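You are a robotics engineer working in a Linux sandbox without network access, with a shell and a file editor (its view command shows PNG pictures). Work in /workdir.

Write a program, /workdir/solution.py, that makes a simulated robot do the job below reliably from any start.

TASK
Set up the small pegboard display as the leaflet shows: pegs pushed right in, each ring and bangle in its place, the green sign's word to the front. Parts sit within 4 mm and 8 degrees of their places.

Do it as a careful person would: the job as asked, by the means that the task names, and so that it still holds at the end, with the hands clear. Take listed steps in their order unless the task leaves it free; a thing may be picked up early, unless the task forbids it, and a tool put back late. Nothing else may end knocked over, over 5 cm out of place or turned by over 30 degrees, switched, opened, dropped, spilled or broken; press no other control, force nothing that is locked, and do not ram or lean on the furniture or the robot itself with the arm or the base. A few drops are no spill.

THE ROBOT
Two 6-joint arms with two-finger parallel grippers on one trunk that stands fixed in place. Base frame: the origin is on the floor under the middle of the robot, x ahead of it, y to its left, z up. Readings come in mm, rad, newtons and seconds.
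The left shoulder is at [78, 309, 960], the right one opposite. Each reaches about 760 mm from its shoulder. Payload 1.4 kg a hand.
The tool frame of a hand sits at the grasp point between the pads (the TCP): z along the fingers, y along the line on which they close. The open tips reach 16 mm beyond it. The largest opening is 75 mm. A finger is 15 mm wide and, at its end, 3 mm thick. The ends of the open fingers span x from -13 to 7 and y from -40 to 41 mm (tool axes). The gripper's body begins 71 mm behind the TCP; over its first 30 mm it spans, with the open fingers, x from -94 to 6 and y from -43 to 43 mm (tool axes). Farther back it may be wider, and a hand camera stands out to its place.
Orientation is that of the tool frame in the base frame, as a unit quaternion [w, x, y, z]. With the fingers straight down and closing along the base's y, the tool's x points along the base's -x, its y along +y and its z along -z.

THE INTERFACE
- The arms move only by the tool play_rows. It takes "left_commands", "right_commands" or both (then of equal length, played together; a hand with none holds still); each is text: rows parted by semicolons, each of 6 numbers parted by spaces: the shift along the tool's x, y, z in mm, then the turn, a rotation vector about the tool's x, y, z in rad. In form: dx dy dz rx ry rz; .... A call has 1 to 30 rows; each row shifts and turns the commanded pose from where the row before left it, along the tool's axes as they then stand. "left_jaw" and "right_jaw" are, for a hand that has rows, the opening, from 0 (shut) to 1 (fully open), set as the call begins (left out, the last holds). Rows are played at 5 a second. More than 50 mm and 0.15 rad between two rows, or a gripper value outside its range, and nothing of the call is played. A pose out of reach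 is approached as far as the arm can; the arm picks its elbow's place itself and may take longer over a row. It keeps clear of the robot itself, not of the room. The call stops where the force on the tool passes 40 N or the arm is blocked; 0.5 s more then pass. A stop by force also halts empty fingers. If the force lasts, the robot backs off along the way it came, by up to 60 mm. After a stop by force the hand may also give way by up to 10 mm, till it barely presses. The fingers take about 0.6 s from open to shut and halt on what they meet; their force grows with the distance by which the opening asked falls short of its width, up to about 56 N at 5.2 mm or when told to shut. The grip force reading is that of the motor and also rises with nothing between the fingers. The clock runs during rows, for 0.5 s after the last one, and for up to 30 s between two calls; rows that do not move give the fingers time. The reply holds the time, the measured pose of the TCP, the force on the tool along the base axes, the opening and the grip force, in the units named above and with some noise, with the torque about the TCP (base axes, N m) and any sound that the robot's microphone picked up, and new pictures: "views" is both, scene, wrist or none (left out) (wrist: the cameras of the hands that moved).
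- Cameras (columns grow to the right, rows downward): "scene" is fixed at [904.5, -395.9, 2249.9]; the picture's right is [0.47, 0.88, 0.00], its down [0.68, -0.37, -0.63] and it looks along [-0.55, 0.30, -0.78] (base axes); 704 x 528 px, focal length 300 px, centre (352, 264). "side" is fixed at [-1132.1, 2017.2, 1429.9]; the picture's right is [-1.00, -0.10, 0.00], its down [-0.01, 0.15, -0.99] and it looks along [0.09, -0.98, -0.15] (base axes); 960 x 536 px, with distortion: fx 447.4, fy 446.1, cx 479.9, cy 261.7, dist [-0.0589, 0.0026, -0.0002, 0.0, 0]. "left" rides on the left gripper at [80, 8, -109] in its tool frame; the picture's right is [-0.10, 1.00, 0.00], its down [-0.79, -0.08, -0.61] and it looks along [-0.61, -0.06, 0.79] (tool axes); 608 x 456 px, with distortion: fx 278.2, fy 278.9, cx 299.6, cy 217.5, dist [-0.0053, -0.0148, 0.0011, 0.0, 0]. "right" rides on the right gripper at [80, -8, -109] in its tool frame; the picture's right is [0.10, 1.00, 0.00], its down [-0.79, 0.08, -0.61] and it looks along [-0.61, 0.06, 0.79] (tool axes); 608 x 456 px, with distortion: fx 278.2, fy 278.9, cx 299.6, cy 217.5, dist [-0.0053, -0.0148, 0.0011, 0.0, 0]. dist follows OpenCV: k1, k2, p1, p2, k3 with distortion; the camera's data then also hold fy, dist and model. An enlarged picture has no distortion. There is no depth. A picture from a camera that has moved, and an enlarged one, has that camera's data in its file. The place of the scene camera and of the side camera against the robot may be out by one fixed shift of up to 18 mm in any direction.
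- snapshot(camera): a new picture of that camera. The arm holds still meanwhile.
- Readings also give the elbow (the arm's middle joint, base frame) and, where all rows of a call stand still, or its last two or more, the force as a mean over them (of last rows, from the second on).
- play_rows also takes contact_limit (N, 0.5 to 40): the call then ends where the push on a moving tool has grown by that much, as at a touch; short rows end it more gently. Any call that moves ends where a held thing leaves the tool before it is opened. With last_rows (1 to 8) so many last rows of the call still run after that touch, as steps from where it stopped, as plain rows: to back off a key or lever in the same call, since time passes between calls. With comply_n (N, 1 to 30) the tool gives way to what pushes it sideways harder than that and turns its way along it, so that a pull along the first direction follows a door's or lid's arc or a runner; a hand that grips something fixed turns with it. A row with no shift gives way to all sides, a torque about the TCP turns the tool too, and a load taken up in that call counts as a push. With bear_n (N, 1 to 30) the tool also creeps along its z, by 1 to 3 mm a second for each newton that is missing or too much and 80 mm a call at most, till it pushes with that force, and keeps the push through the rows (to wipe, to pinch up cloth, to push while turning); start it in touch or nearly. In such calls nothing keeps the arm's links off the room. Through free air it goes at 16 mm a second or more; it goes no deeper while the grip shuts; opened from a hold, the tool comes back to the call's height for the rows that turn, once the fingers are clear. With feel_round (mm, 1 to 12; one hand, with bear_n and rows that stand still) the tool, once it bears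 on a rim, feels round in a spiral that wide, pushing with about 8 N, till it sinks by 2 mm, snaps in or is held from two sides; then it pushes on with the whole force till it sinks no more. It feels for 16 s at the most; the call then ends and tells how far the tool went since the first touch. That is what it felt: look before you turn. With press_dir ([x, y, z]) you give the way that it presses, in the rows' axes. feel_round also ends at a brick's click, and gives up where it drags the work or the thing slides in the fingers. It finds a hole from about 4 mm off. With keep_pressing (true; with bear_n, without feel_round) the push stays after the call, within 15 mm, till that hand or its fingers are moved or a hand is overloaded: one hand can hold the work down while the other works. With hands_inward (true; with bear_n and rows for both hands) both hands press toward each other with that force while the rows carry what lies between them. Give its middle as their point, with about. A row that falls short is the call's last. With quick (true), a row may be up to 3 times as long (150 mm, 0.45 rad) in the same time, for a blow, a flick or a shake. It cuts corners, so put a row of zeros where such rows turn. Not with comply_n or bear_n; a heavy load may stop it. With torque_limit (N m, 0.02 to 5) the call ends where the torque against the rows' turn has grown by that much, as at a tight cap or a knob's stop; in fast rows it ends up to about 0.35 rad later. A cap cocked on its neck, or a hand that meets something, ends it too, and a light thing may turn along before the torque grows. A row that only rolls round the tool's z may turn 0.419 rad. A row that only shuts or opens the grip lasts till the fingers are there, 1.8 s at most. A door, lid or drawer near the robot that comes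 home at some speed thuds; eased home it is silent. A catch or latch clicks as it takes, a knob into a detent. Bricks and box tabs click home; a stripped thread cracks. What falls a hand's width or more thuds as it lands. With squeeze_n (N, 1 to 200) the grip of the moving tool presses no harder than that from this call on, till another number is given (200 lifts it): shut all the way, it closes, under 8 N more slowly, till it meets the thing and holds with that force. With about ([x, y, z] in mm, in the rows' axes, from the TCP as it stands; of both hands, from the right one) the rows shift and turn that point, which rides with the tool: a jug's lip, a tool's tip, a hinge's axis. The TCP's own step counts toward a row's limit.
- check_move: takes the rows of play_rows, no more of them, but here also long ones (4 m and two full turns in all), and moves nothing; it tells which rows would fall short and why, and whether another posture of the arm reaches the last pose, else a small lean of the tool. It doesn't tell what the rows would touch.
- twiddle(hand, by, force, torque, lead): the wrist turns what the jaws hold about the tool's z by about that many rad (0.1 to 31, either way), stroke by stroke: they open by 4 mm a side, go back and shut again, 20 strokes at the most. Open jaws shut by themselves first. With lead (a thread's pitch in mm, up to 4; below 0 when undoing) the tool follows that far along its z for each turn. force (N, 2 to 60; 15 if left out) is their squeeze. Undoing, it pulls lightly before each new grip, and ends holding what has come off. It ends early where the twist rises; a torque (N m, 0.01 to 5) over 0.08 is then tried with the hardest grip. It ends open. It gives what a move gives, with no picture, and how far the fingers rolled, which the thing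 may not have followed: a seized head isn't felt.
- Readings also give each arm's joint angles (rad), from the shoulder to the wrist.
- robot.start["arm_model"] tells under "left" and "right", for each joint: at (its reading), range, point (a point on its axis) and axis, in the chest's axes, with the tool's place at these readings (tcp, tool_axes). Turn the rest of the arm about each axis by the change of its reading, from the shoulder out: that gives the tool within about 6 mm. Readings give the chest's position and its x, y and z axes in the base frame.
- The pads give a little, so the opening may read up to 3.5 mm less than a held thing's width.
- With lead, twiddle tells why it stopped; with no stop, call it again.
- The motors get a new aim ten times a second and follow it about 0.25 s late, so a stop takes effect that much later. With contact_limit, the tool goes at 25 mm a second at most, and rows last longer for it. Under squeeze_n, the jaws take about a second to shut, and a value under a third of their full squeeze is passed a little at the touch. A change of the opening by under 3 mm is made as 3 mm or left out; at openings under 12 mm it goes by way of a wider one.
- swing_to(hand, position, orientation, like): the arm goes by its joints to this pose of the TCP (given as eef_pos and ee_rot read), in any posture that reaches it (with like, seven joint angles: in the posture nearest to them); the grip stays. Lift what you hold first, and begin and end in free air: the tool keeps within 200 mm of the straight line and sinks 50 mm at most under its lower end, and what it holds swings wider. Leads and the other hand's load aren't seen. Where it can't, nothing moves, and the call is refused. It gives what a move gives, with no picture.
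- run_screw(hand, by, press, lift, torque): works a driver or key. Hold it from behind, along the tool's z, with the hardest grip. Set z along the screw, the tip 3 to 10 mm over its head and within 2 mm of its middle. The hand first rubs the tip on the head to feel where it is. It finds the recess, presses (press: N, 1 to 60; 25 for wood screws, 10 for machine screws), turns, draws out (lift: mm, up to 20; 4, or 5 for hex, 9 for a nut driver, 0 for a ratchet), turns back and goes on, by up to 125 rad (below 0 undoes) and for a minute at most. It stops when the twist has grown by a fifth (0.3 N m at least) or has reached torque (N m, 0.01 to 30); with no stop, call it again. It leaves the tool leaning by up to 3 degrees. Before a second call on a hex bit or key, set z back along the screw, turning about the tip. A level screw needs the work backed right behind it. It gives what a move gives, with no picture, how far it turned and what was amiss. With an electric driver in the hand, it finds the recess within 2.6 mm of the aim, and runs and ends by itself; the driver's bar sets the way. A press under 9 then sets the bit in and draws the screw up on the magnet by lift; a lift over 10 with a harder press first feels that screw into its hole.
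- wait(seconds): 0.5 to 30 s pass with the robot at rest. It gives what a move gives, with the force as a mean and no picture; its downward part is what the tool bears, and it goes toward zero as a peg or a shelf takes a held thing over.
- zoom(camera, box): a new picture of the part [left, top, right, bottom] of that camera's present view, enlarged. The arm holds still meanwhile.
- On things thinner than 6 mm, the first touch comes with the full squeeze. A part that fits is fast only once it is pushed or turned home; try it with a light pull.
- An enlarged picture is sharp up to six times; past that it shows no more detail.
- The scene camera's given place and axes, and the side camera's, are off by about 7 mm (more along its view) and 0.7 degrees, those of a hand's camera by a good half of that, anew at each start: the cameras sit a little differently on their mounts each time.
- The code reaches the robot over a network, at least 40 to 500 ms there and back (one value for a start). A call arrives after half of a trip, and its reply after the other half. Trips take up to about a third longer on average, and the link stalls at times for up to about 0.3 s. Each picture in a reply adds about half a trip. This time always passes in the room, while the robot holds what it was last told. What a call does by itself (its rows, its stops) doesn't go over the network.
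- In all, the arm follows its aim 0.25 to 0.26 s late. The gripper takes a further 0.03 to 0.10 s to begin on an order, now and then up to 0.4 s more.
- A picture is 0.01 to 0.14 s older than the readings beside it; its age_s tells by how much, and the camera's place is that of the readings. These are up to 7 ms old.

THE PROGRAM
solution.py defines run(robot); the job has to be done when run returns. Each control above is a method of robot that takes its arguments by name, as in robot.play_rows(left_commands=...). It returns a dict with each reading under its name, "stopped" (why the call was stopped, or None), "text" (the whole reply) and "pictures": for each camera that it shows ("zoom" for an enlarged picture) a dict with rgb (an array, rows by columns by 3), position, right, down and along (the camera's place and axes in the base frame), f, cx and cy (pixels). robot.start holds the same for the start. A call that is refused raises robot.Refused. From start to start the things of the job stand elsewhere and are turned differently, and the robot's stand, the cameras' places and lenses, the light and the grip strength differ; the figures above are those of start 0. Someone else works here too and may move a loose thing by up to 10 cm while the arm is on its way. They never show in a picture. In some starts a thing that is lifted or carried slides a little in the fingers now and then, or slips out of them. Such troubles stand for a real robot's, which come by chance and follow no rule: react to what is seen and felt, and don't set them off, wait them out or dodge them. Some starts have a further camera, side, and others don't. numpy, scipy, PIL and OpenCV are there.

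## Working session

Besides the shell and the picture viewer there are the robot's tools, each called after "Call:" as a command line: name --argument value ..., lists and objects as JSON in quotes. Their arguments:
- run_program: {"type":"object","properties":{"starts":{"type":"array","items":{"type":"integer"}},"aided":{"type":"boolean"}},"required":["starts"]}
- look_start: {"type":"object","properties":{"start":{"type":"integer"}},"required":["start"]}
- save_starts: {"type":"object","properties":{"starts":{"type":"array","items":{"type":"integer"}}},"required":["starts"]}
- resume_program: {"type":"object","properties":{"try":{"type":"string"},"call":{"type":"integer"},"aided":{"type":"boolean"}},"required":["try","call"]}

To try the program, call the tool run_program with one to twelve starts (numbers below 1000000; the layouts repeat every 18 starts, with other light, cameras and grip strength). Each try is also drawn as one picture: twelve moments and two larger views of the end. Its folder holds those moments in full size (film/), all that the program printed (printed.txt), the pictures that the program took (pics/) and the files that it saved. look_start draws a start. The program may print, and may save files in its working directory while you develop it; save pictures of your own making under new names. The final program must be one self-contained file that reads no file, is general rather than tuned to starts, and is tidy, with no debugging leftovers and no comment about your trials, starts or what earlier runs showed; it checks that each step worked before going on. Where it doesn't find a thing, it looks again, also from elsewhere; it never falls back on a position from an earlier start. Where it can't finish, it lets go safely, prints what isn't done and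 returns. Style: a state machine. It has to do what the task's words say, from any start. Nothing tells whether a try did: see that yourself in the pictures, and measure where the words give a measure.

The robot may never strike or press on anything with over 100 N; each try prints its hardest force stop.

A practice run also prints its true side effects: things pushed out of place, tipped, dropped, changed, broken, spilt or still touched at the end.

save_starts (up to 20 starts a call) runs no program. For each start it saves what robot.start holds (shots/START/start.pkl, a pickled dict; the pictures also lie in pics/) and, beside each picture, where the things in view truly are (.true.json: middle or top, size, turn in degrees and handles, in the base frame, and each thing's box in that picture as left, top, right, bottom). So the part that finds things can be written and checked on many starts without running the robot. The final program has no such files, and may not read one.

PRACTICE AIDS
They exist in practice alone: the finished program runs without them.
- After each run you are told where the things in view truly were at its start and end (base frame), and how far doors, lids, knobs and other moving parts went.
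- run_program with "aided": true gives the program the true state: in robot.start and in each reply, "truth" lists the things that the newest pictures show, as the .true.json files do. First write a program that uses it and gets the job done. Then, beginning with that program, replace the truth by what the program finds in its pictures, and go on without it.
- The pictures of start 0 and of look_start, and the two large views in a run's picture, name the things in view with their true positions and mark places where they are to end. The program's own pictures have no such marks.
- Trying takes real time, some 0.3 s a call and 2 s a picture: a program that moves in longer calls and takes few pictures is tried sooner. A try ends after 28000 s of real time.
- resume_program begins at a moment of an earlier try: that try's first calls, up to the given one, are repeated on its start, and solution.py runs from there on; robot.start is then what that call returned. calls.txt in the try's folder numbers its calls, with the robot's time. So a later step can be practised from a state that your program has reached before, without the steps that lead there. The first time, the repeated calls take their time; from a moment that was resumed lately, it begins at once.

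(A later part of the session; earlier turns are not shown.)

```bash
cd /workdir; cat dev/job.py
```

```text
from act import *
from collections import Counter
from contextlib import suppress
from enum import Enum, auto
#BEGIN


# ---------------------------------------------------------------- the job

SURVEY = {
    "right": [[-0.34, -0.23, 2.52, 0.54, 0.75, 1.67], [0.59, 0.58, 1.29, 0.74, 1.14, 1.46],
              [1.01, 0.34, 1.33, 1.12, 1.49, 0.37], [0.29, 0.54, 1.17, 1.2, 1.81, -0.19],
              [0.88, 0.69, 0.84, 1.11, 1.96, -1.36], [0.56, 0.32, 1.38, 1.26, 2.06, -1.69],
              [1.35, -0.16, 2.02, 1.26, 2.31, -1.6], [1.34, -0.8, 2.34, 0.92, 2.13, -1.59],
              [1.1, 0.21, 2.22, 0.79, 2.3, -1.15], [1.24, 0.33, 2.3, -0.3, 2.42, -1.72],
              [0.72, 0.09, 2.54, -0.3, 2.03, -1.58], [0.4, -0.3, 2.2, 0.6, 1.57, 0.0]],
    "left": [[0.39, -0.24, 2.05, 0.85, 2.32, -1.57], [0.22, 0.09, 1.68, 1.29, 2.26, -1.71],
             [-0.62, 0.72, 0.9, 0.99, 1.86, -1.77], [-0.85, 0.55, 1.0, 1.27, 1.69, 0.12],
             [-0.16, 0.28, 1.16, 1.33, 1.53, 0.3], [-1.4, 0.34, 1.31, 1.33, 1.03, 1.41],
             [-0.87, 0.57, 1.12, 0.8, 1.27, 1.72], [-1.3, 0.21, 1.67, 1.27, 0.93, 1.53],
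             [-1.12, 0.48, 2.11, -0.05, 0.72, 1.59], [-1.4, 0.1, 2.35, -0.2, 1.0, 1.3],
             [-1.32, -0.5, 2.25, 1.13, 0.77, 1.6], [-0.7, -0.5, 2.0, 0.9, 1.57, 0.0]]}
# Until the bench has been seen, the arms keep out of where low things, the board and the leaflet may stand.
UNSEEN = [Box(shift(665, 0, 750), (535, 1000, 50)), Box(shift(515, 325, 845), (315, 175, 145)),
          Box(shift(885, 0, 840), (315, 1000, 140))]
PATIENCE = 8
# For things that are lowered into place: the heights (mm) at which they are centred, and the push (N) that seats them.
DESCENTS = {"shelf": ((6, 1.5, -1), 0), "ring": ((20, 13, 6.5, 1.5), 3.5), "cone": ((7, 2.5, -0.5), 1), "bangle": ((3, 0), 0)}


def parked(arm):
    return np.array([0.6 * arm.sign, -0.6, 1.9, 1.2, np.pi / 2, 0])


class Goal:
    """Where a thing is to go: its final pose on another thing, or a pose at which it rests on the bench."""

    def __init__(self, thing, host, local):
        self.thing, self.host, self.local, self.final = thing, host, local, host is not None
        self.placed, self.done, self.picks, self.misses = False, False, 0, 0

    @property
    def place(self):
        return self.local if self.host is None else self.host.pose @ self.local

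    def station(self, board):
        return destination(self.thing, self.place, board) if self.final else lying(self.thing, self.place)

    def misfit(self):
        """Distance (mm) and angle (degrees) of the thing from its place."""
        off = inv(self.place) @ self.thing.pose
        if isinstance(self.thing.shape, Turned):
            angle = np.degrees(np.arccos(min(abs(off[2, 2]) if self.thing.shape.bore else off[2, 2], 1)))
        else:
            angle = min(np.degrees(np.linalg.norm(log((off @ like)[:3, :3]))) for like in self.thing.likes())
        return np.linalg.norm(off[:3, 3]), angle

    def sits(self, leniency):
        """Whether the thing is in its place; with a leniency of 1 the limits are nearly those of the task."""
        limits = np.array({"peg": (2.0, 6.5), "ring": (2.8, 4.0), "cone": (2.8, 4.5)}.get(self.thing.kind, (2.8, 6.5)))
        return bool(np.all(self.misfit() < limits + min(leniency, 1) * ((3.8, 7.8) - limits)))


def leaflet(bench):
    """The steps of the leaflet in their order."""
    board, cones, rings = bench.board, bench.all("cone"), bench.all("ring")
    rings = min(rings, rings[::-1], key=lambda r: sum(np.sum((a.pose - b.pose)[:3, 3] ** 2) for a, b in zip(r, cones)))
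    return ([Goal(board, bench.foot, SEAT)]
            + [Goal(peg, board, peg_place(hole)) for peg, hole in zip(bench.all("peg"), PEG_HOLES)]
            + [Goal(bench.shelf, board, SHELF_PLACE)]
            + [goal for ring, cone, recess in zip(rings, cones, RECESSES)
               for goal in (Goal(ring, cone, RING_PLACE), Goal(cone, bench.shelf, recess))]
            + [Goal(bangle, board, bangle_place(bangle.kind)) for bangle in bench.all("bangle")]
            + [Goal(bench.sign, board, SIGN_PLACE)])


class State(Enum):
    SURVEY = auto()
    PREPARE = auto()
    SLIDE = auto()
    CHOOSE = auto()
    PICK = auto()
    CARRY = auto()
    HAND_OVER = auto()
    PLACE = auto()
    PRESS = auto()
    CHECK = auto()
    RECOVER = auto()
    SEARCH = auto()
    INSPECT = auto()
    FINISH = auto()


class Job:
    """The state machine. Each state is the method of its name and returns the next state."""

    def __init__(self, robot):
        self.arms = left, right = [Arm(robot, "left"), Arm(robot, "right")]
        left.other, right.other = right, left
        self.bench, self.steps = None, []
        self.step = self.goal = self.like = self.meeting = self.viewer = self.trouble = self.missing = None
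        self.course, self.aside, self.prepared, self.inspected, self.slides = None, None, False, False, 0
        self.exits, self.troubles = {left: [], right: []}, Counter()

    def run(self, state=State.SURVEY):
        while state is not None:
            state = self.enter(state)

    def enter(self, state):
        try:
            return getattr(self, state.name.lower())()
        except Trouble as trouble:
            print("%s: %s" % (state.name.lower(), trouble))
            self.trouble = trouble
            return None if state is State.FINISH else State.RECOVER

    # ------------------------------------------------------------ helpers of the states

    def withdraw(self, arm):
        """Backs out of a tight place by the way that was noted on coming in."""
        exits, self.exits[arm] = self.exits[arm], []
        for T in exits:
            move(arm, T)

    def park(self, arm):
        self.withdraw(arm)
        if np.abs(arm.q - parked(arm)).max() > 0.15:
            arm.go(parked(arm), self.bench.solids())

    def travel(self, arm, goal):
        """Takes an arm, with what it holds, by a free way to a pose or posture."""
        held = next((t for t in self.bench.things if t.holder is arm), None)
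        self.withdraw(arm)
        if not any(t.holder is arm.other for t in self.bench.things):
            self.park(arm.other)
        upright = held.local[:3, 2] if held and (held.kind == "board" or len(self.bench.riders(held)) > 1) else None
        arm.go(goal, self.bench.solids(), 20.0 if held is self.bench.board else 35.0, upright=upright)

    def planned_board(self):
        """The pose that the board has or will have in the foot."""
        if self.bench.board.carrier is self.bench.foot:
            return self.bench.board.pose
        return (self.bench.foot.pose if self.course is None else standing(self.course[-1])) @ SEAT

    def later(self, thing):
        """The solids that will be there when a thing's turn comes."""
        bench, F = self.bench, self.planned_board() @ inv(SEAT)
        order = [bench.foot] + [step.thing for step in self.steps]
        mounted = [(t, T) for t, T in [(bench.foot, F)] + display(bench, F) if order.index(t) < order.index(thing)]
        return [s for t, T in mounted for s in t.solids(T)] + bench.solids(thing, *(t for t, _ in mounted))

    def transfer(self):
        thing = self.step.thing
        if self.aside is None:
            return Transfer(self.bench, self.arms, thing, self.step.station(self.planned_board()))
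        B = self.planned_board()
        T = next((T for t, T in display(self.bench, B @ inv(SEAT)) if t is thing), self.step.place)
        return Transfer(self.bench, self.arms, thing, destination(thing, T, B), self.later(thing))

    def approach(self, arm, thing, grip, station, like):
        """Brings the open hand round a thing, looking at it on the way; tells whether it had stayed in its place."""
        self.withdraw(arm)
        arm.escape(self.bench.solids())
        arm.grip(grip.opening, rows=2)
        seen = thing is self.missing
        for hover in (1, 0):
            before, stops = thing.pose, station().backed(station().poses[like] @ grip.pose)
            if hover:
                self.travel(arm, stops[hover])
            else:
                move(arm, stops[hover])
            self.exits[arm] = list(stops[1:])
            shows = sight(self.bench, thing, [picture(arm, around(thing, 40 if hover else 15))])
            seen = seen or shows
            if shows is False or not (hover or seen):
                raise Lost(thing)
            if np.linalg.norm(thing.pose[:3, 3] - before[:3, 3]) > 7:
                return False
        tool = station().poses[like] @ grip.pose
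        self.exits[arm] = list(station().backed(tool))
        back = unit(self.exits[arm][0][:3, 3] - tool[:3, 3])
        if thing.kind == "foot":
            close_in(arm, moved(tool, 8 * back), 2 * back)
            move(arm, tool, 4.0, learn=0)
        else:
            close_in(arm, tool, 3 * back)
        return True

    def inspect_hand(self, thing):
        """Measures how a thing sits in the hand. The board is too near the hand's camera for that."""
        view = picture(thing.holder, around(thing, 10))
        if not holds(thing.holder, thing.grip):
            raise Lost(thing)
        if thing is not self.bench.board:
            track(self.bench, thing, [view])
        bear(self.bench, thing)

    def view_from(self, point, direction, distance, screens):
        """Brings the camera of an empty hand to see a point from about a direction; returns that arm."""
        free = [arm for arm in self.arms if not any(t.holder is arm for t in self.bench.things)]
        for arm in sorted(free, key=lambda a: np.linalg.norm(a.base[:3, 3] - point - distance * unit(direction))):
            q = vantage(arm, point, direction, distance, self.bench.solids(), screens)
            if q is not None:
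                self.travel(arm, q)
                return arm
        raise Trouble("no camera gets the view that is needed")

    def watcher(self, arm, goal):
        """The hand whose camera shows a thing at its place; the other hand is brought there if it is needed."""
        if not goal.final or goal.thing.kind not in ("board", "sign"):
            return arm
        point = apply(goal.place, (0, 0, -60) if goal.thing.kind == "board" else (0, 0, -30))
        direction = goal.place[:3, :3] @ (-1, 0.4 * arm.other.sign, 0.5 if goal.thing.kind == "board" else 0.1)
        q = vantage(arm.other, point, direction, 290.0, self.bench.solids(), [])
        if q is None:
            raise Trouble("the other hand cannot see the %s" % goal.thing.kind)
        arm.other.go(q, self.bench.solids())
        return arm.other

    def observe(self, viewer, goal):
        """Measures a thing near its place and the thing that it goes on, both in one picture; tells whether it shows."""
        thing, host, bench = goal.thing, goal.host, self.bench
        points = np.vstack([around(thing, 8), apply(goal.place, CORNERS * (thing.shape.half + 8))])
        if host is bench.board:
            span = [9, 135, 90] if thing is bench.sign else [9, 55, 55]
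            points = np.vstack([points, apply(host.pose, CORNERS * span + goal.local[:3, 3] * [0, 1, 1])])
        if host is bench.shelf:
            points = np.vstack([points, around(host, 4)])
        view = picture(viewer, points)
        if thing.holder and not holds(thing.holder, thing.grip):
            raise Lost(thing)
        for bearer in (bench.board, bench.shelf):
            if host in bench.riders(bearer)[1:]:
                sight(bench, bearer, [view])
        if host is not None and track(bench, host, [view]) is False:
            raise Lost(host)
        shows = track(bench, thing, [view])
        if thing.holder:
            if shows is False:
                raise Lost(thing)
            bear(bench, thing)
        return shows

    # ------------------------------------------------------------ the states

    def survey(self):
        left, right = self.arms
        left.follow([left.q - [0, 0.3, 0, 0, 0, 0]])
        left.go(parked(left), UNSEEN)
        views = []
        for arm in (right, left):
            for q in SURVEY[arm.name]:
                arm.go(q, UNSEEN)
                views.append(picture(arm))
            arm.go(parked(arm), UNSEEN)
        calibrate(views)
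        balance(views)
        self.bench = Bench([Thing(kind, T) for kind, T in inventory(views)], views)
        self.steps = leaflet(self.bench)
        for arm in self.arms:
            arm.postures = easy_postures(arm)
        return State.PREPARE

    def prepare(self):
        """Gets the foot to where the arms reach all of the display, and fetches what the display would shut in."""
        bench = self.bench
        self.step, self.aside = self.steps[0], None
        awkward, corners, blocking = awkwardness(bench, self.arms, bench.foot.pose), [], []
        if awkward > 2.1 + 0.3 * self.slides:
            corners, blocking = foot_plan(bench, self.arms)
        if corners and awkward > awkwardness(bench, self.arms, standing(corners[-1])) + 0.4:
            self.course = np.vstack([corners[0]] + [sweep(a, b)[1:] for a, b in zip(corners, corners[1:])])
            if not blocking:
                return State.SLIDE
            thing, keep_out = blocking[0], [Box(F, FOOT.half + 10) for F in standing(self.course[::-2])]
        else:
            self.course, keep_out = None, []
            thing = next((s.thing for s in self.steps if s.thing.kind != "board" and self.shut_in(s.thing)), None)
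            if thing is None:
                self.prepared = True
                return State.CHOOSE
        self.step, self.aside = next(s for s in self.steps if s.thing is thing), keep_out
        return State.PICK

    def shut_in(self, thing):
        """Whether the hands will not get at a thing once the parts before it are mounted."""
        solids, uses = self.later(thing), [source(self.bench, thing)]
        if thing.kind == "cone":
            uses = [(uses[0][0], [g for g in GRIPS["cone"] if g.places]),
                    (Station(thing.pose @ RING_PLACE @ thing.likes(), [45 * UP]), GRIPS["ring"])]
        return any(min(rate(arm, grips, station, solids).min() for arm in self.arms) > 3.5 for station, grips in uses)

    def slide(self):
        bench, foot = self.bench, self.bench.foot
        self.slides += 1
        arm, grip, n = stroke(bench, self.arms, self.course)
        if arm is None:
            raise Trouble("no hand can slide the foot")
        if self.approach(arm, foot, grip, lambda: Station(foot.pose, [0 * UP]), 0):
            arm.grip(0)
            if holds(arm, grip):
                drag(arm, foot, grip, self.course[:n])
            unload(arm)
            arm.grip(grip.opening)
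            self.exits[arm] = [moved(arm.pose, d) for d in ABOVE]
            self.withdraw(arm)
            if not track(bench, foot, [picture(arm)]):
                raise Lost(foot)
        return State.PREPARE

    def choose(self):
        if not self.prepared:
            return State.PREPARE
        self.step, self.aside = next((s for s in self.steps if not s.done), None), None
        if self.step is not None and self.step.placed:
            return State.CHECK
        # Once the bangles hang, the parts under them are out of reach.
        if not self.inspected and (self.step is None or self.step.thing is self.bench.all("bangle")[0]):
            return State.INSPECT
        return State.FINISH if self.step is None else State.PICK

    def pick(self):
        bench, thing, plan = self.bench, self.step.thing, self.transfer()
        self.step.picks += 1
        if self.step.picks > 2 * PATIENCE:
            return State.FINISH
        cost, arm, grip, like = plan.pick() if self.aside is None else (np.inf, None, None, None)
        if arm is None:
            cost, arm, grip, like = plan.pick(plan.rests(self.aside))
        if arm is None:
            raise Trouble("no hand can take the %s" % thing.kind)
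        if not self.approach(arm, thing, grip, lambda: source(bench, thing)[0], like):
            return State.PICK
        station = source(bench, thing)[0]
        arm.grip(0, grip.squeeze)
        if not holds(arm, grip):
            arm.grip(grip.opening)
            raise Lost(thing)
        attach(bench, thing, station.poses[like], arm, grip)
        self.exits[arm] = [moved(arm.pose, d) for d in station.way]
        self.withdraw(arm)
        return State.CARRY

    def carry(self):
        """Measures how the thing sits in the hand and decides how it gets on from there."""
        thing, plan = self.step.thing, self.transfer()
        arm = thing.holder
        self.inspect_hand(thing)
        grip = Grip(inv(thing.local), thing.grip.opening, thing.grip.width, places=thing.grip.places)
        if self.aside is None:
            costs = plan.placing(arm, [grip])[0]
            if np.isfinite(costs.min()):
                self.goal, self.like = self.step, int(costs.argmin())
                return State.PLACE
            cost, *self.meeting = plan.handing(arm, grip)
            if np.isfinite(cost):
                return State.HAND_OVER
        rests = plan.rests(self.aside)
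        costs = rate(arm, [grip], rests, plan.solids)[0]
        if np.isinf(costs.min()):
            raise Trouble("the %s cannot be set down" % thing.kind)
        self.goal, self.like = Goal(thing, None, rests.poses[costs.argmin()]), 0
        return State.PLACE

    def hand_over(self):
        bench, thing, (posture, grip) = self.bench, self.step.thing, self.meeting
        giver, taker = thing.holder, thing.holder.other
        self.travel(giver, posture)
        self.inspect_hand(thing)
        tool = thing.pose @ grip.pose
        taker.grip(grip.opening, rows=2)
        self.travel(taker, tool @ shift(z=-55))
        self.exits[taker] = [tool @ shift(z=-55)]
        if not sight(bench, thing, [picture(taker, around(thing, 10))]):
            raise Lost(thing)
        tool = thing.pose @ grip.pose
        close_in(taker, tool, -3 * tool[:3, 2], 1.0)
        taker.grip(0)
        if not holds(taker, grip):
            taker.grip(grip.opening)
            raise Trouble("the other hand misses the %s" % thing.kind)
        opening, self.exits[taker] = thing.grip.opening, []
        attach(bench, thing, thing.pose, taker, grip)
        unload(giver)
        giver.grip(opening)
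        self.exits[giver] = [giver.pose @ shift(z=-55)]
        self.park(giver)
        return State.CARRY

    def place(self):
        bench, goal, thing = self.bench, self.goal, self.goal.thing
        arm = thing.holder

        def station():
            return goal.station(self.planned_board())

        def stops():
            return [moved(station().poses[self.like] @ inv(thing.local), d) for d in station().way]

        self.travel(arm, stops()[1])
        viewer = self.watcher(arm, goal)
        self.observe(viewer, goal)
        self.exits[arm] = stops()[1:]
        move(arm, stops()[0])
        for _ in range(3):
            self.observe(viewer, goal)
            if np.linalg.norm(thing.pose[:3, 3] - (stops()[0] @ thing.local)[:3, 3]) < 4.0:
                break
            arm.settle(stops()[0], thing.local[:3, 3], 1.5, 30.0)
        self.exits[arm] = stops()
        place = station().poses[self.like]
        if goal.final and thing is bench.board:
            seat_board(arm, thing, place)
        elif goal.final and thing is bench.sign:
            seat_sign(arm, thing, place)
            self.centre_sign(arm, viewer, goal)
        elif goal.final and thing.kind == "peg":
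            seat_peg(bench, arm, thing, lambda: station().poses[self.like])
        else:
            lower(arm, thing, place, *DESCENTS[thing.family] if goal.final else ())
        unload(arm)
        arm.rest()
        thing.put(goal.place if goal.final and thing.kind != "peg" else thing.pose, goal.host)
        goal.placed, self.inspected, self.viewer = True, False, viewer
        self.exits[arm] = list(station().backed(arm.pose))
        arm.grip(thing.grip.opening)
        if goal.final and thing.kind == "peg":
            return State.PRESS
        self.withdraw(arm)
        if goal.final:
            return State.CHECK
        self.viewer = None
        if self.observe(arm, goal) is False:
            raise Lost(thing)
        return State.CHOOSE

    def press(self):
        """Pushes a peg right in, with the hand that has just had it if there is one."""
        bench, step, arm = self.bench, self.step, self.viewer
        if arm is None or not self.exits[arm]:
            cost, arm, grip, like = self.transfer().pick()
            if arm is None:
                raise Trouble("no hand gets at the peg")
            station = source(bench, step.thing)[0]
            hovers = list(station.backed(station.poses[like] @ grip.pose))
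            self.travel(arm, hovers[1])
            self.exits[arm] = hovers
            self.observe(arm, step)
        press_peg(bench, arm, step.thing, step.place, min(1.5 * step.misses, 4))
        step.thing.put(step.place, step.host)
        self.withdraw(arm)
        self.viewer, self.inspected = arm, False
        return State.CHECK

    def centre_sign(self, arm, viewer, goal):
        """Slides the sign along the board's edge to the middle and presses it down."""
        sign = goal.thing
        for _ in range(3):
            self.observe(viewer, goal)
            off = (inv(goal.place) @ sign.pose)[:3, 3]
            if off[2] > 7:
                raise Trouble("the sign does not straddle the board")
            if abs(off[1]) < 1.0:
                break
            axes = goal.place[:3, :3].T
            arm.settle(moved(goal.place @ inv(sign.local), UP), sign.local[:3, 3], 0.7, 40.0, axes * [[0.3], [1], [0.3]], 6)
        arm.forces = {"press": (sign.local[:3, 3], -3 * UP)}
        arm.rest()

    def check(self):
        """Measures whether a thing that has been let go sits in its place. A cone shows that only from the front."""
        step, thing, viewer, self.viewer = self.step, self.step.thing, self.viewer, None
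        if viewer is None or thing.kind == "cone" or not self.observe(viewer, step):
            direction = self.planned_board()[:3, :3] @ (-1, 0.5 * (-1) ** self.troubles[step], 0.6)
            viewer = self.view_from(step.place[:3, 3], direction, 220.0, self.bench.screens(thing, step.host))
            if not self.observe(viewer, step):
                raise Lost(thing)
        step.done = step.sits(step.misses / 4) or step.misses >= 6
        return State.CHOOSE if step.done else self.redo(step)

    def redo(self, step):
        print("the %s is off by %.1f mm and %.0f degrees" % (step.thing.kind, *step.misfit()))
        self.step, step.done, step.misses = step, False, step.misses + 1
        step.placed = step.thing.kind == "peg" and step.misfit()[0] < 13
        return State.PRESS if step.placed else State.PICK

    def inspect(self):
        """Measures all mounted parts with both cameras at once, and goes back to the first that is amiss."""
        bench, board, seen = self.bench, self.bench.board, {}
        self.step = None
        for arm in self.arms:
            self.park(arm)
        for arm in self.arms:
            direction = board.pose[:3, :3] @ (-1, 0.55 * arm.sign, 0.4)
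            q = vantage(arm, apply(board.pose, (-30, 0, 15)), direction, 290.0, bench.solids(), TRUNK)
            if q is not None:
                arm.go(q, bench.solids())
                if not track(bench, board, [picture(arm, around(board, 10))]):
                    raise Lost(board)
                seen[arm] = board.pose
        for step in [s for s in self.steps[1:] if s.done and seen]:
            for thing in [step.host] * (step.thing.kind == "ring") + [step.thing]:
                if step.thing.kind != "cone":
                    views = [picture(arm, around(thing, 14)).corrected(board.pose @ inv(B)) for arm, B in seen.items()]
                    shows = track(bench, thing, views)
            if shows is False:
                step.done = False
                return State.CHOOSE
            if not step.sits(0.6 + step.misses / 8) and step.misses < 6:
                return self.redo(step)
        self.inspected = True
        return State.CHOOSE

    def recover(self):
        """Backs out, and goes on from where things now are."""
        self.troubles[self.step] += 1
        if self.troubles[self.step] > PATIENCE:
            return State.FINISH
        if self.bench is None:
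            return State.SURVEY
        for thing in [t for t in self.bench.things if t.holder]:
            arm = thing.holder
            arm.forces.pop("press", None)
            arm.rest(2)
            if not holds(arm, thing.grip):
                unload(arm)
                thing.put(thing.pose)
                self.step.placed, self.trouble = False, Lost(thing)
        for arm in self.arms:
            self.withdraw(arm)
        self.viewer = None
        if isinstance(self.trouble, Lost) and not self.trouble.thing.holder:
            self.missing = self.trouble.thing
            return State.SEARCH
        return self.resume()

    def resume(self):
        return State.CARRY if self.step and self.step.thing.holder else State.CHOOSE

    def search(self):
        """Looks for a missing thing: at its place if it was mounted, round about, and then all over the bench."""
        bench = self.bench
        thing = bench.board if self.missing is bench.board.carrier else self.missing
        if thing.carrier is not None and self.still_mounted(thing):
            return self.resume()
        here, rise = np.r_[thing.pose[:2, 3], TABLE + 20], 0.4 if thing is bench.board else 1
        near = tuple(here[[0, 0, 1, 1]] + np.array([-1, 1, -1, 1]) * (130 + thing.shape.half.max()))
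        close = [(here, direction) for direction in ((-0.3, 0, 1), (-0.6, -0.7, rise), (-0.6, 0.7, rise))]
        wide = [(np.array([x, y, TABLE]), (-0.3, -y / 600, 1)) for y in (-330, -110, 110, 330) for x in (300, 600)]
        views = []
        for area, lookouts in ((near, close), (BENCH, wide)):
            for point, direction in lookouts:
                with suppress(Trouble):
                    views.append(picture(self.view_from(point, direction, 260.0, bench.screens(thing))))
            if views and relocate(bench, thing, views, area):
                break
        else:
            raise Lost(thing)
        for step in self.steps:
            if step.thing is thing and thing.carrier is None:
                step.placed = step.done = False
        self.prepared &= thing is not bench.foot
        self.missing = next((t for t in bench.riders(thing)[1:] if thing.carrier is None and not track(bench, t, views)), None)
        if self.missing is None:
            self.missing = thing
            return self.resume()
        return State.SEARCH

    def still_mounted(self, thing):
        """Looks from the front whether a thing is at its place after all."""
        bench = self.bench
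        bearers = [t for t in (bench.board, bench.shelf, *bench.all("cone")) if thing in bench.riders(t)[1:]]
        for side in (0.1, -0.6, 0.6):
            with suppress(Trouble):
                direction = self.planned_board()[:3, :3] @ (-1, side, 0.5)
                arm = self.view_from(thing.pose[:3, 3], direction, 290.0, bench.screens(thing, *bearers))
                shows = [track(bench, t, [picture(arm, around(t, 25))]) for t in bearers + [thing]]
                if shows[-1]:
                    return True
        return False

    def finish(self):
        """Sets down whatever is still held, takes the hands away and tells what is left undone."""
        for thing in [t for t in (self.bench.things if self.bench else []) if t.holder]:
            arm = thing.holder
            with suppress(Trouble):
                self.put_down(thing)
            arm.grip(thing.grip.opening)
        for arm in self.arms if self.bench else []:
            with suppress(Trouble):
                self.park(arm)
        for step in self.steps:
            if not (step.done and step.sits(1)):
                print("not done: the %s is not in its place" % step.thing.kind)

    def put_down(self, thing):
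        arm, solids = thing.holder, self.bench.solids()
        spots = [T @ like for T in free_spots(thing, solids, self.bench.foot.pose) for like in thing.likes()]
        if spots:
            costs = rate(arm, [Grip(inv(thing.local), thing.grip.opening, 0)], Station(spots, [30 * UP]), solids)[0]
            if np.isfinite(costs.min()):
                self.travel(arm, moved(spots[costs.argmin()] @ inv(thing.local), 30 * UP))
                lower(arm, thing, spots[costs.argmin()])
        thing.put(thing.pose)
        unload(arm)


def run(robot):
    Job(robot).run()
```

```bash
cd /workdir; cat dev/act.py
```

```text
from plan import *
#BEGIN


# ---------------------------------------------------------------- looking

# How freely a mounted thing may shift (mm) along and turn (degrees) about the display's axes.
PLAY = {"board": (3, 3, 1, 0.3, 1.5, 1), "peg": (4, 0.3, 0.3, 0.1, 1.2, 0.8), "shelf": (3, 0.7, 0.7, 0.5, 2, 1),
        "cone": (2, 2, 0.7, 2, 2, 0.1), "ring": (0.7, 0.7, 2.5, 4, 4, 0.1), "bangle": (4, 1, 0.7, 0.1, 3, 5),
        "sign": (0.7, 4, 1.5, 1.5, 2, 0.5)}


class Lost(Trouble):
    """A thing is not where it was thought to be."""

    def __init__(self, thing):
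        super().__init__("the %s is not where it was" % thing.kind)
        self.thing = thing


def around(thing, margin):
    return apply(thing.pose, CORNERS * (thing.shape.half + margin))


def picture(arm, points=None):
    """A picture from the hand at rest, enlarged round some points if they are given."""
    arm.rest(2)
    if points is not None:
        wide = View(arm, arm.robot.start["pictures"][arm.name])
        pixels = np.clip(wide.project(points), 0, wide.size)
        half = np.clip(np.max(np.ptp(pixels, axis=0) / wide.size), 1 / 6, 1) * wide.size / 2
        middle = np.clip((pixels.min(0) + pixels.max(0)) / 2, half, wide.size - half)
        if half[0] < 0.42 * wide.size[0]:
            box = [int(v) for v in np.r_[middle - half, middle + half]]
            return View(arm, arm.robot.zoom(camera=arm.name, box=box)["pictures"]["zoom"])
    return View(arm, arm.robot.snapshot(camera=arm.name)["pictures"][arm.name])


def looseness(bench, thing, viewer, reach):
    """How freely a thing may shift (mm) and turn (degrees) along and about the axes of a frame, and that frame."""
    if thing.holder:
        play = {"peg": (1.2, 0.6, 1.2, 2.5, 5, 0.1), "bangle": (2, 0.8, 2, 4, 2.5, 1.5)}.get(thing.family, (2, 0.8, 2, 1.5, 2.5, 1.5))
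        return play if thing.holder is viewer else (2, 2, 2, 1.5, 1.5, 1.5), thing.holder.pose @ shift(z=8)
    if thing.carrier is None:
        return resting_play(thing.kind, thing.pose, reach)
    pivot = apply(thing.pose, {"board": (0, 0, -105), "peg": (0, 0, 28)}.get(thing.family, (0, 0, 0)))
    scale = max(reach / 9, 1) ** np.array([1, 1, 0, 0, 0, 1]) if thing is bench.board else 1
    return np.multiply(PLAY[thing.family], scale), pose(bench.foot.pose[:3, :3], pivot)


def sight(bench, thing, views, reach=6.0):
    """Refits a thing where it is thought to be; tells whether the pictures bear it out, or None if it is hidden."""
    ringed = thing.kind == "cone" and len(bench.riders(thing)) > 1
    T, screens = thing.pose, bench.screens(*bench.riders(thing) if ringed else [thing], size=0)
    play, frame = looseness(bench, thing, views[0].arm, reach)

    def variants(S):
        """Other poses to start from: long things also fit fairly well when slid along, a held peg may have swivelled
        between the pads, a cone may stand on the rim of its recess, and holes are found only from close by."""
        if thing.kind == "peg":
            swivels = [frame @ turn("y", a) @ inv(frame) @ T for a in (-16, -8, 8, 16) if thing.holder]
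            return swivels + [S @ shift(z=z) for z in (-5, 5)]
        if thing.kind == "cone" and thing.carrier is bench.shelf:
            return [T @ shift(z=-22) @ turn(axis, a) @ shift(z=24) for axis in "xy" for a in (-9, 9)]
        if thing.carrier is bench.foot:
            ticks = 7 * np.arange(-(reach // 7), reach // 7 + 1)
            return [T @ shift(x, y) for x in ticks for y in ticks]
        slides = (-30, -20, -10, 10, 20, 30) if thing.carrier is None else (-6, 6) * (thing.kind == "sign")
        return [S @ shift(y=y) for y in slides if thing.shape.half[1] > 60]

    found = careful_fit(*((RINGED, None) if ringed else (thing.shape, thing.colour)), T, views, play, reach, screens, frame, variants)
    if found.seen < 24:
        return None
    if found.merit < 0.5 or (found.support < 0.45 and found.edges < (0.65 if thing.holder else 0.75)):
        return False
    if thing.holder is views[0].arm and thing.kind != "peg":
        # A part that is half hidden is measured worse than it was in free air.
        thing.seen = max(thing.seen, found.seen)
        if found.seen < 0.8 * thing.seen and np.linalg.norm(found.pose[:3, 3] - T[:3, 3]) < 4:
            return True
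    if thing.carrier is bench.foot:
        bench.foot.put(standing(spot_of(found.pose @ inv(SEAT))))
    thing.put(found.pose, thing.carrier)
    return True


def track(bench, thing, views):
    """Sights a thing, and widens the search as long as the pictures speak against it."""
    for reach in (6.0, 14.0, 22.0)[:3 if thing.shape.half.max() > 100 else 2]:
        shows = sight(bench, thing, views, reach)
        if shows is not False:
            break
    return shows


def relocate(bench, thing, views, area):
    """Searches an area of the bench for a thing that has been moved; tells whether it was found."""
    others = [t.pose[:3, 3] for t in bench.all(thing.family) if t is not thing and t.kind == thing.kind]
    screens = bench.screens(*bench.riders(thing))
    for found in find(thing.kind, views, area, len(others) + 1, screens):
        T = found.pose
        if found.support > 0.65 and found.seen > 40 and all(np.linalg.norm(T[:3, 3] - p) > 15 for p in others):
            if thing.kind == "sign":
                T = faced(T, views, screens)
            if thing.carrier is bench.foot:
                T = max(T @ thing.likes(), key=lambda S: S[:3, 0] @ thing.pose[:3, 0])
                bench.foot.put(standing(spot_of(T @ inv(SEAT))))
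            thing.put(T, bench.foot if thing.carrier is bench.foot else None)
            return True
    return False


def vantage(arm, point, direction, distance, solids, screens):
    """A posture from which the hand's camera sees a point from about a direction and a distance."""
    random = np.random.default_rng(2)
    n = 4000
    back = unit(unit(np.array(direction, float)) + random.normal(0, 0.3, (n, 3)))
    away = distance * random.uniform(0.8, 1.4, n)
    across = unit(np.cross(back, random.normal(0, 1, (n, 3))))
    cameras = np.tile(np.eye(4), (n, 1, 1))
    cameras[:, :3] = np.stack([across, np.cross(-back, across), -back, point + away[:, None] * back], -1)
    q = arm.solve(cameras @ turn("x", -20) @ inv(arm.mount))
    cost = np.sum((back - unit(np.array(direction, float))) ** 2, 1) * 8 + np.log(away / distance) ** 2 * 6 + 0.1 * np.abs(q[:, 5])
    order = np.array([k for k in np.argsort(cost) if arm.room(q[k]) > 0.08][:300], int)
    if len(order):
        order = order[(arm.clearance(q[order], solids) > 24) & (arm.apart(q[order]) > 40)]
    for k in order:
        if not hidden(cameras[k, :3, 3], point[None], screens)[0]:
            return q[k]
    return None


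# ---------------------------------------------------------------- handling

FRICTION = 0.42
WEIGHTS = {"foot": 7.5, "board": 5.7, "shelf": 0.65, "sign": 0.9, "bangle": 0.2}


def holds(arm, grip):
    return grip.width - 4.5 < arm.gap < grip.width + 3


def attach(bench, thing, T, arm, grip):
    """Notes that an arm has taken a thing which lay at T; the pads have centred it."""
    local = inv(arm.pose) @ T
    local[1, 3] -= apply(local, grip.pose[:3, 3])[1]
    thing.put(arm.pose @ local, arm)
    thing.grip, thing.seen = grip, 0
    bear(bench, thing)


def bear(bench, thing):
    """Has the arm allow for the bulk and the weight of what it holds."""
    arm = thing.holder
    arm.load = np.vstack([rider.balls(inv(arm.pose) @ rider.pose) for rider in bench.riders(thing)])
    arm.forces = {"weight": (thing.local[:3, 3], WEIGHTS.get(thing.family, 0.1) * UP)}


def unload(arm):
    arm.load, arm.forces = np.zeros((0, 4)), {}


def move(arm, goal, step=15.0, **options):
    """Moves straight to a pose; a stop on the way is a trouble."""
    if not arm.line(goal, step, **options) or arm.short_of(goal):
        raise Trouble("the %s arm was held up" % arm.name)


def yield_to(arm, goal, step=4.0):
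    """Aims at a pose without leading the joints, so that what the hand touches can guide it."""
    if not arm.send(arm.spaced([arm.aim(arm.to_read(arm.solve(goal)))], step)):
        raise Trouble("the %s arm was stopped" % arm.name)


def close_in(arm, goal, by, tolerance=1.2):
    """Brings the fingers exactly to a pose, coming from a shift of some millimetres."""
    move(arm, moved(goal, by), 10.0)
    arm.settle(goal, (0, 0, 10), tolerance, 25.0)


def tilted(thing, place, vertex, shift_by, about_x, about_y):
    """The tool pose with the held thing near its place, tilted about one of its vertices."""
    return place @ pose(p=np.add(vertex, shift_by)) @ turn("x", about_x) @ turn("y", about_y) @ pose(p=-vertex) @ inv(thing.local)


def seat_board(arm, board, place):
    """Puts one corner of the tilted board into the slot, against its corner, and then rights the board."""
    vertex = np.array([-9, 130, -117.5])
    tip, weight = apply(board.local, vertex), arm.forces["weight"]

    def at(x, y, depth, about_x, about_y):
        return tilted(board, place, vertex, (x, y, 28 - depth), -about_x, -about_y)

    move(arm, at(4, -5, -8, 3, 10))
    arm.settle(at(4, -5, -8, 3, 10), tip, 1.5, 100)
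    move(arm, at(4, -5, 8, 3, 10), 3.0, learn=0)
    arm.forces["press"] = (tip, place[:3, :3] @ [-1.5, 1.5, -1.5])
    for step in ((8, 3, 10), (9, 3, 7), (11, 3, 4), (13, 3, 2), (14, 3, 0), (15, 2, 0), (17, 1, 0), (22, 0, 0), (30, 0, 0)):
        yield_to(arm, at(0, 0, *step))
    arm.forces = {"weight": weight}
    yield_to(arm, at(0, 0, 40, 0, 0))
    arm.forces = {"press": (np.zeros(3), -12 * UP)}
    arm.rest()


def seat_sign(arm, sign, place):
    """Lays the front lip of the tilted sign against the board's face and then rights the sign."""
    side = np.sign(inv(sign.local)[1, 3] - 100 * inv(sign.local)[1, 2] + 1e-6)
    vertex = np.array([-9.8, 70 * side, -22.3])
    tip = apply(sign.local, vertex)

    def at(x, depth, about_x, about_y):
        return tilted(sign, place, vertex, (x, 0, 14 - depth), -about_x * side, -about_y)

    move(arm, at(-3, -4, 2, 10))
    arm.settle(at(-3, -4, 2, 10), tip, 0.8, 70)
    move(arm, at(-3, 5, 2, 10), 3.0, learn=0)
    move(arm, at(2.5, 5.5, 2, 10), 3.0, learn=0)
    for step in ((2.5, 6.5, 2, 6), (2.5, 7.5, 2, 2), (2.5, 8, 2, 0), (2, 9, 1, 0), (1.5, 11, 0, 0), (0.8, 13, 0, 0)):
        move(arm, at(*step), 3.0, learn=0)


def give(bench, peg):
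    """How far the board may lean back at the height of a peg before it stands firm."""
    return 2.0 + 0.03 * (peg.pose[2, 3] - bench.foot.pose[2, 3])


def sunk(peg, view, place):
    """How deep a peg is in its hole, told by how much of its thin end shows against the board."""
    near, z = unit(apply(inv(peg.pose), view.eye) * [1, 1, 0]), np.arange(23.5, 38.6, 0.5)
    lines = [apply(peg.pose, 4.9 * near + z[:, None] * UP), apply(peg.pose, 7 * near + (z[:, None] - 22) * UP),
             apply(place, circle(21.5 * UP, *np.eye(3)[:2], 15.0, len(z))[0])]
    end, body, board = tint(view.sample(view.blurred(0.5), np.array(lines))) * [0.3, 1, 1]
    showing = np.linalg.norm(end - np.median(board, 0), axis=1) - np.linalg.norm(end - np.median(body, 0), axis=1)
    return 38.8 - z[np.cumsum(np.r_[0, showing[:-1]]).argmax()]


def wiggle(arm, point, start, end, across, sway, phase=0.0, rows=28):
    """Goes from one pose to another while the wrist sways a point of the tool to all sides in the plane of two axes."""
    n = np.arange(1, rows + 1)
    heading, size = phase + np.pi * n / rows, sway * np.sin(np.pi * n / 3.5)
    path = arm.solve(np.array([moved(end, max(0, 1 - 1.4 * k / rows) * (start - end)[:3, 3]) for k in n]))
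    levers = across @ jacobian(arm.base, arm.q, apply(arm.pose, point))[:3, 3:5]
    path[:, 3:5] += np.c_[np.cos(heading), np.sin(heading)] * size[:, None] @ np.linalg.pinv(levers, 0.15).T
    if not arm.send(arm.lead(path)[0][1::2]):
        raise Trouble("the %s arm was stopped" % arm.name)


def seat_peg(bench, arm, peg, place):
    """Rubs the peg's tip lightly on the hole and works it in; after a miss it backs off and aims anew.

    place() gives the peg's present place. Positions are those of the tip, from the mouth of the hole."""
    def at(position):
        return place() @ pose(p=position - 17.3 * UP) @ inv(peg.local)

    def tip():
        return apply(peg.local, (0, 0, 38.8))

    def look():
        view = picture(arm, apply(peg.pose, CORNERS * [60, 60, 42] + [0, 0, 10]))
        if not holds(arm, peg.grip):
            raise Lost(peg)
        if not track(bench, bench.board, [view]):
            raise Lost(bench.board)
        sight(bench, peg, [view], 4.0)
        return view, apply(inv(place()) @ arm.pose, tip()) - 21.5 * UP

    # One camera tells the distance along its line of sight least well; a touch shows where the face seems to be.
    face, drift = -0.9, np.zeros(3)
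    for attempt in range(7):
        move(arm, at(-5 * UP), 6.0, learn=0)
        ray = 21.5 * UP - apply(inv(place()), look()[0].eye)
        mouth = face * ray / ray[2]
        arm.settle(at(mouth - 1.5 * UP), tip(), 0.7, 20.0, tries=7)
        start, reached, stalls = mouth - drift, 0.0, 0
        arm.forces["press"] = (tip(), 1.0 * place()[:3, 2])
        while stalls < (3 if reached else 1):
            end = start + UP * (min(6.5, 17.5 - reached) if reached else give(bench, peg) / 2)
            wiggle(arm, tip(), at(start), at(end), place()[:3, :2].T, 3.3 + 0.3 * attempt + stalls, 0.9 * (attempt + stalls))
            view, start = look()
            depth = sunk(peg, view, place())
            if min(depth, start[2] + 1.5) > 12:
                return
            stalls, reached = (0, depth) if depth > max(reached + 1, 2.9) else (stalls + 1, reached)
        del arm.forces["press"]
        move(arm, moved(arm.pose, -(reached + 4) * place()[:3, 2]), 3.0, learn=0)
        if not reached:
            face = (face + np.clip(start[2], -2.5, 1.5)) / 2
            drift = np.clip(0.5 * drift + 0.3 * (start - mouth), -2, 2) * [1, 1, 0]
    raise Trouble("a peg does not find its hole")


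def press_peg(bench, arm, peg, place, extra):
    """Pushes a peg right in with the tips of the shut fingers, which sway so that it does not bind."""
    axis, R, tip = place[:3, 2], arm.pose[:3, :3], np.array([5.0, 0, 16])
    home = pose(R, apply(place, (0, 0, -39)) - 1.5 * UP - R @ tip)
    clear = moved(home, (min((inv(place) @ peg.pose)[2, 3], 0) - 3.5) * axis)
    move(arm, moved(clear, -7 * axis))
    arm.grip(0, rows=4)
    arm.settle(clear, tip, 1.0, 10.0)
    wiggle(arm, tip, clear, moved(home, (0.6 * give(bench, peg) + extra) * axis), place[:3, :2].T, 1.5, rows=21)


def lower(arm, thing, place, heights=(4.0, 0.0), push=0.0):
    """Brings the held thing down to its place, centring it at each of some heights, and pushes it on (N)."""
    goal, middle = place @ inv(thing.local), thing.local[:3, 3]
    move(arm, moved(goal, (heights[0] + 2) * UP), 6.0)
    for height in heights:
        miss = arm.settle(moved(goal, height * UP), middle, 0.7, 30.0, np.diag([1, 1, 0.6]), 12 if height > 0 else 3)
        if miss > (2.5 if height > 0 else 4.0):
            raise Trouble("the %s does not come down to its place" % thing.kind)
    if push:
        arm.forces["press"] = (middle, -push * UP)
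        arm.rest(3)


def drag(arm, foot, grip, way):
    """Slides the pinched foot along a way of spots. The arm bears part of its weight and makes up for the friction."""
    soles, ahead, aim = CORNERS[::2] * [50, 135, 17], np.zeros(3), spot_of(foot.pose)
    local = inv(arm.pose) @ foot.pose
    lift = 3.0 if abs(grip.pose[1, 3]) > 60 else 5.0
    shares = np.maximum(WEIGHTS["foot"] - lift * (1 + soles[:, 1] * grip.pose[1, 3] / 135 ** 2), 0) / 4
    for spot in list(way[4:-2:4]) + [way[-1]] * 3:
        headings = unit(apply(standing(spot), soles) - apply(foot.pose, soles))
        arm.forces = dict(enumerate(zip(apply(local, soles), FRICTION * shares[:, None] * headings)))
        arm.forces["weight"] = (np.array([0, 0, 12.0]), lift * UP)
        path = arm.solve(standing(sweep(aim, spot + ahead)[1:]) @ inv(local))
        if arm.room(path).min() < -0.02 or not arm.follow(path, 6.0, learn=0):
            return
        aim = spot + ahead
        foot.put(standing(spot_of(arm.pose @ local)))
        lag = spot - spot_of(foot.pose)
        lag[2] = (lag[2] + 180) % 360 - 180
        if not holds(arm, grip) or np.any(np.abs(lag) > [35, 35, 14]):
            return
        if np.all(spot == way[-1]) and np.all(np.abs(lag) < [3, 4, 1.2]):
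            return
        ahead = np.clip(ahead + 0.8 * lag, [-20, -20, -10], [20, 20, 10])
```

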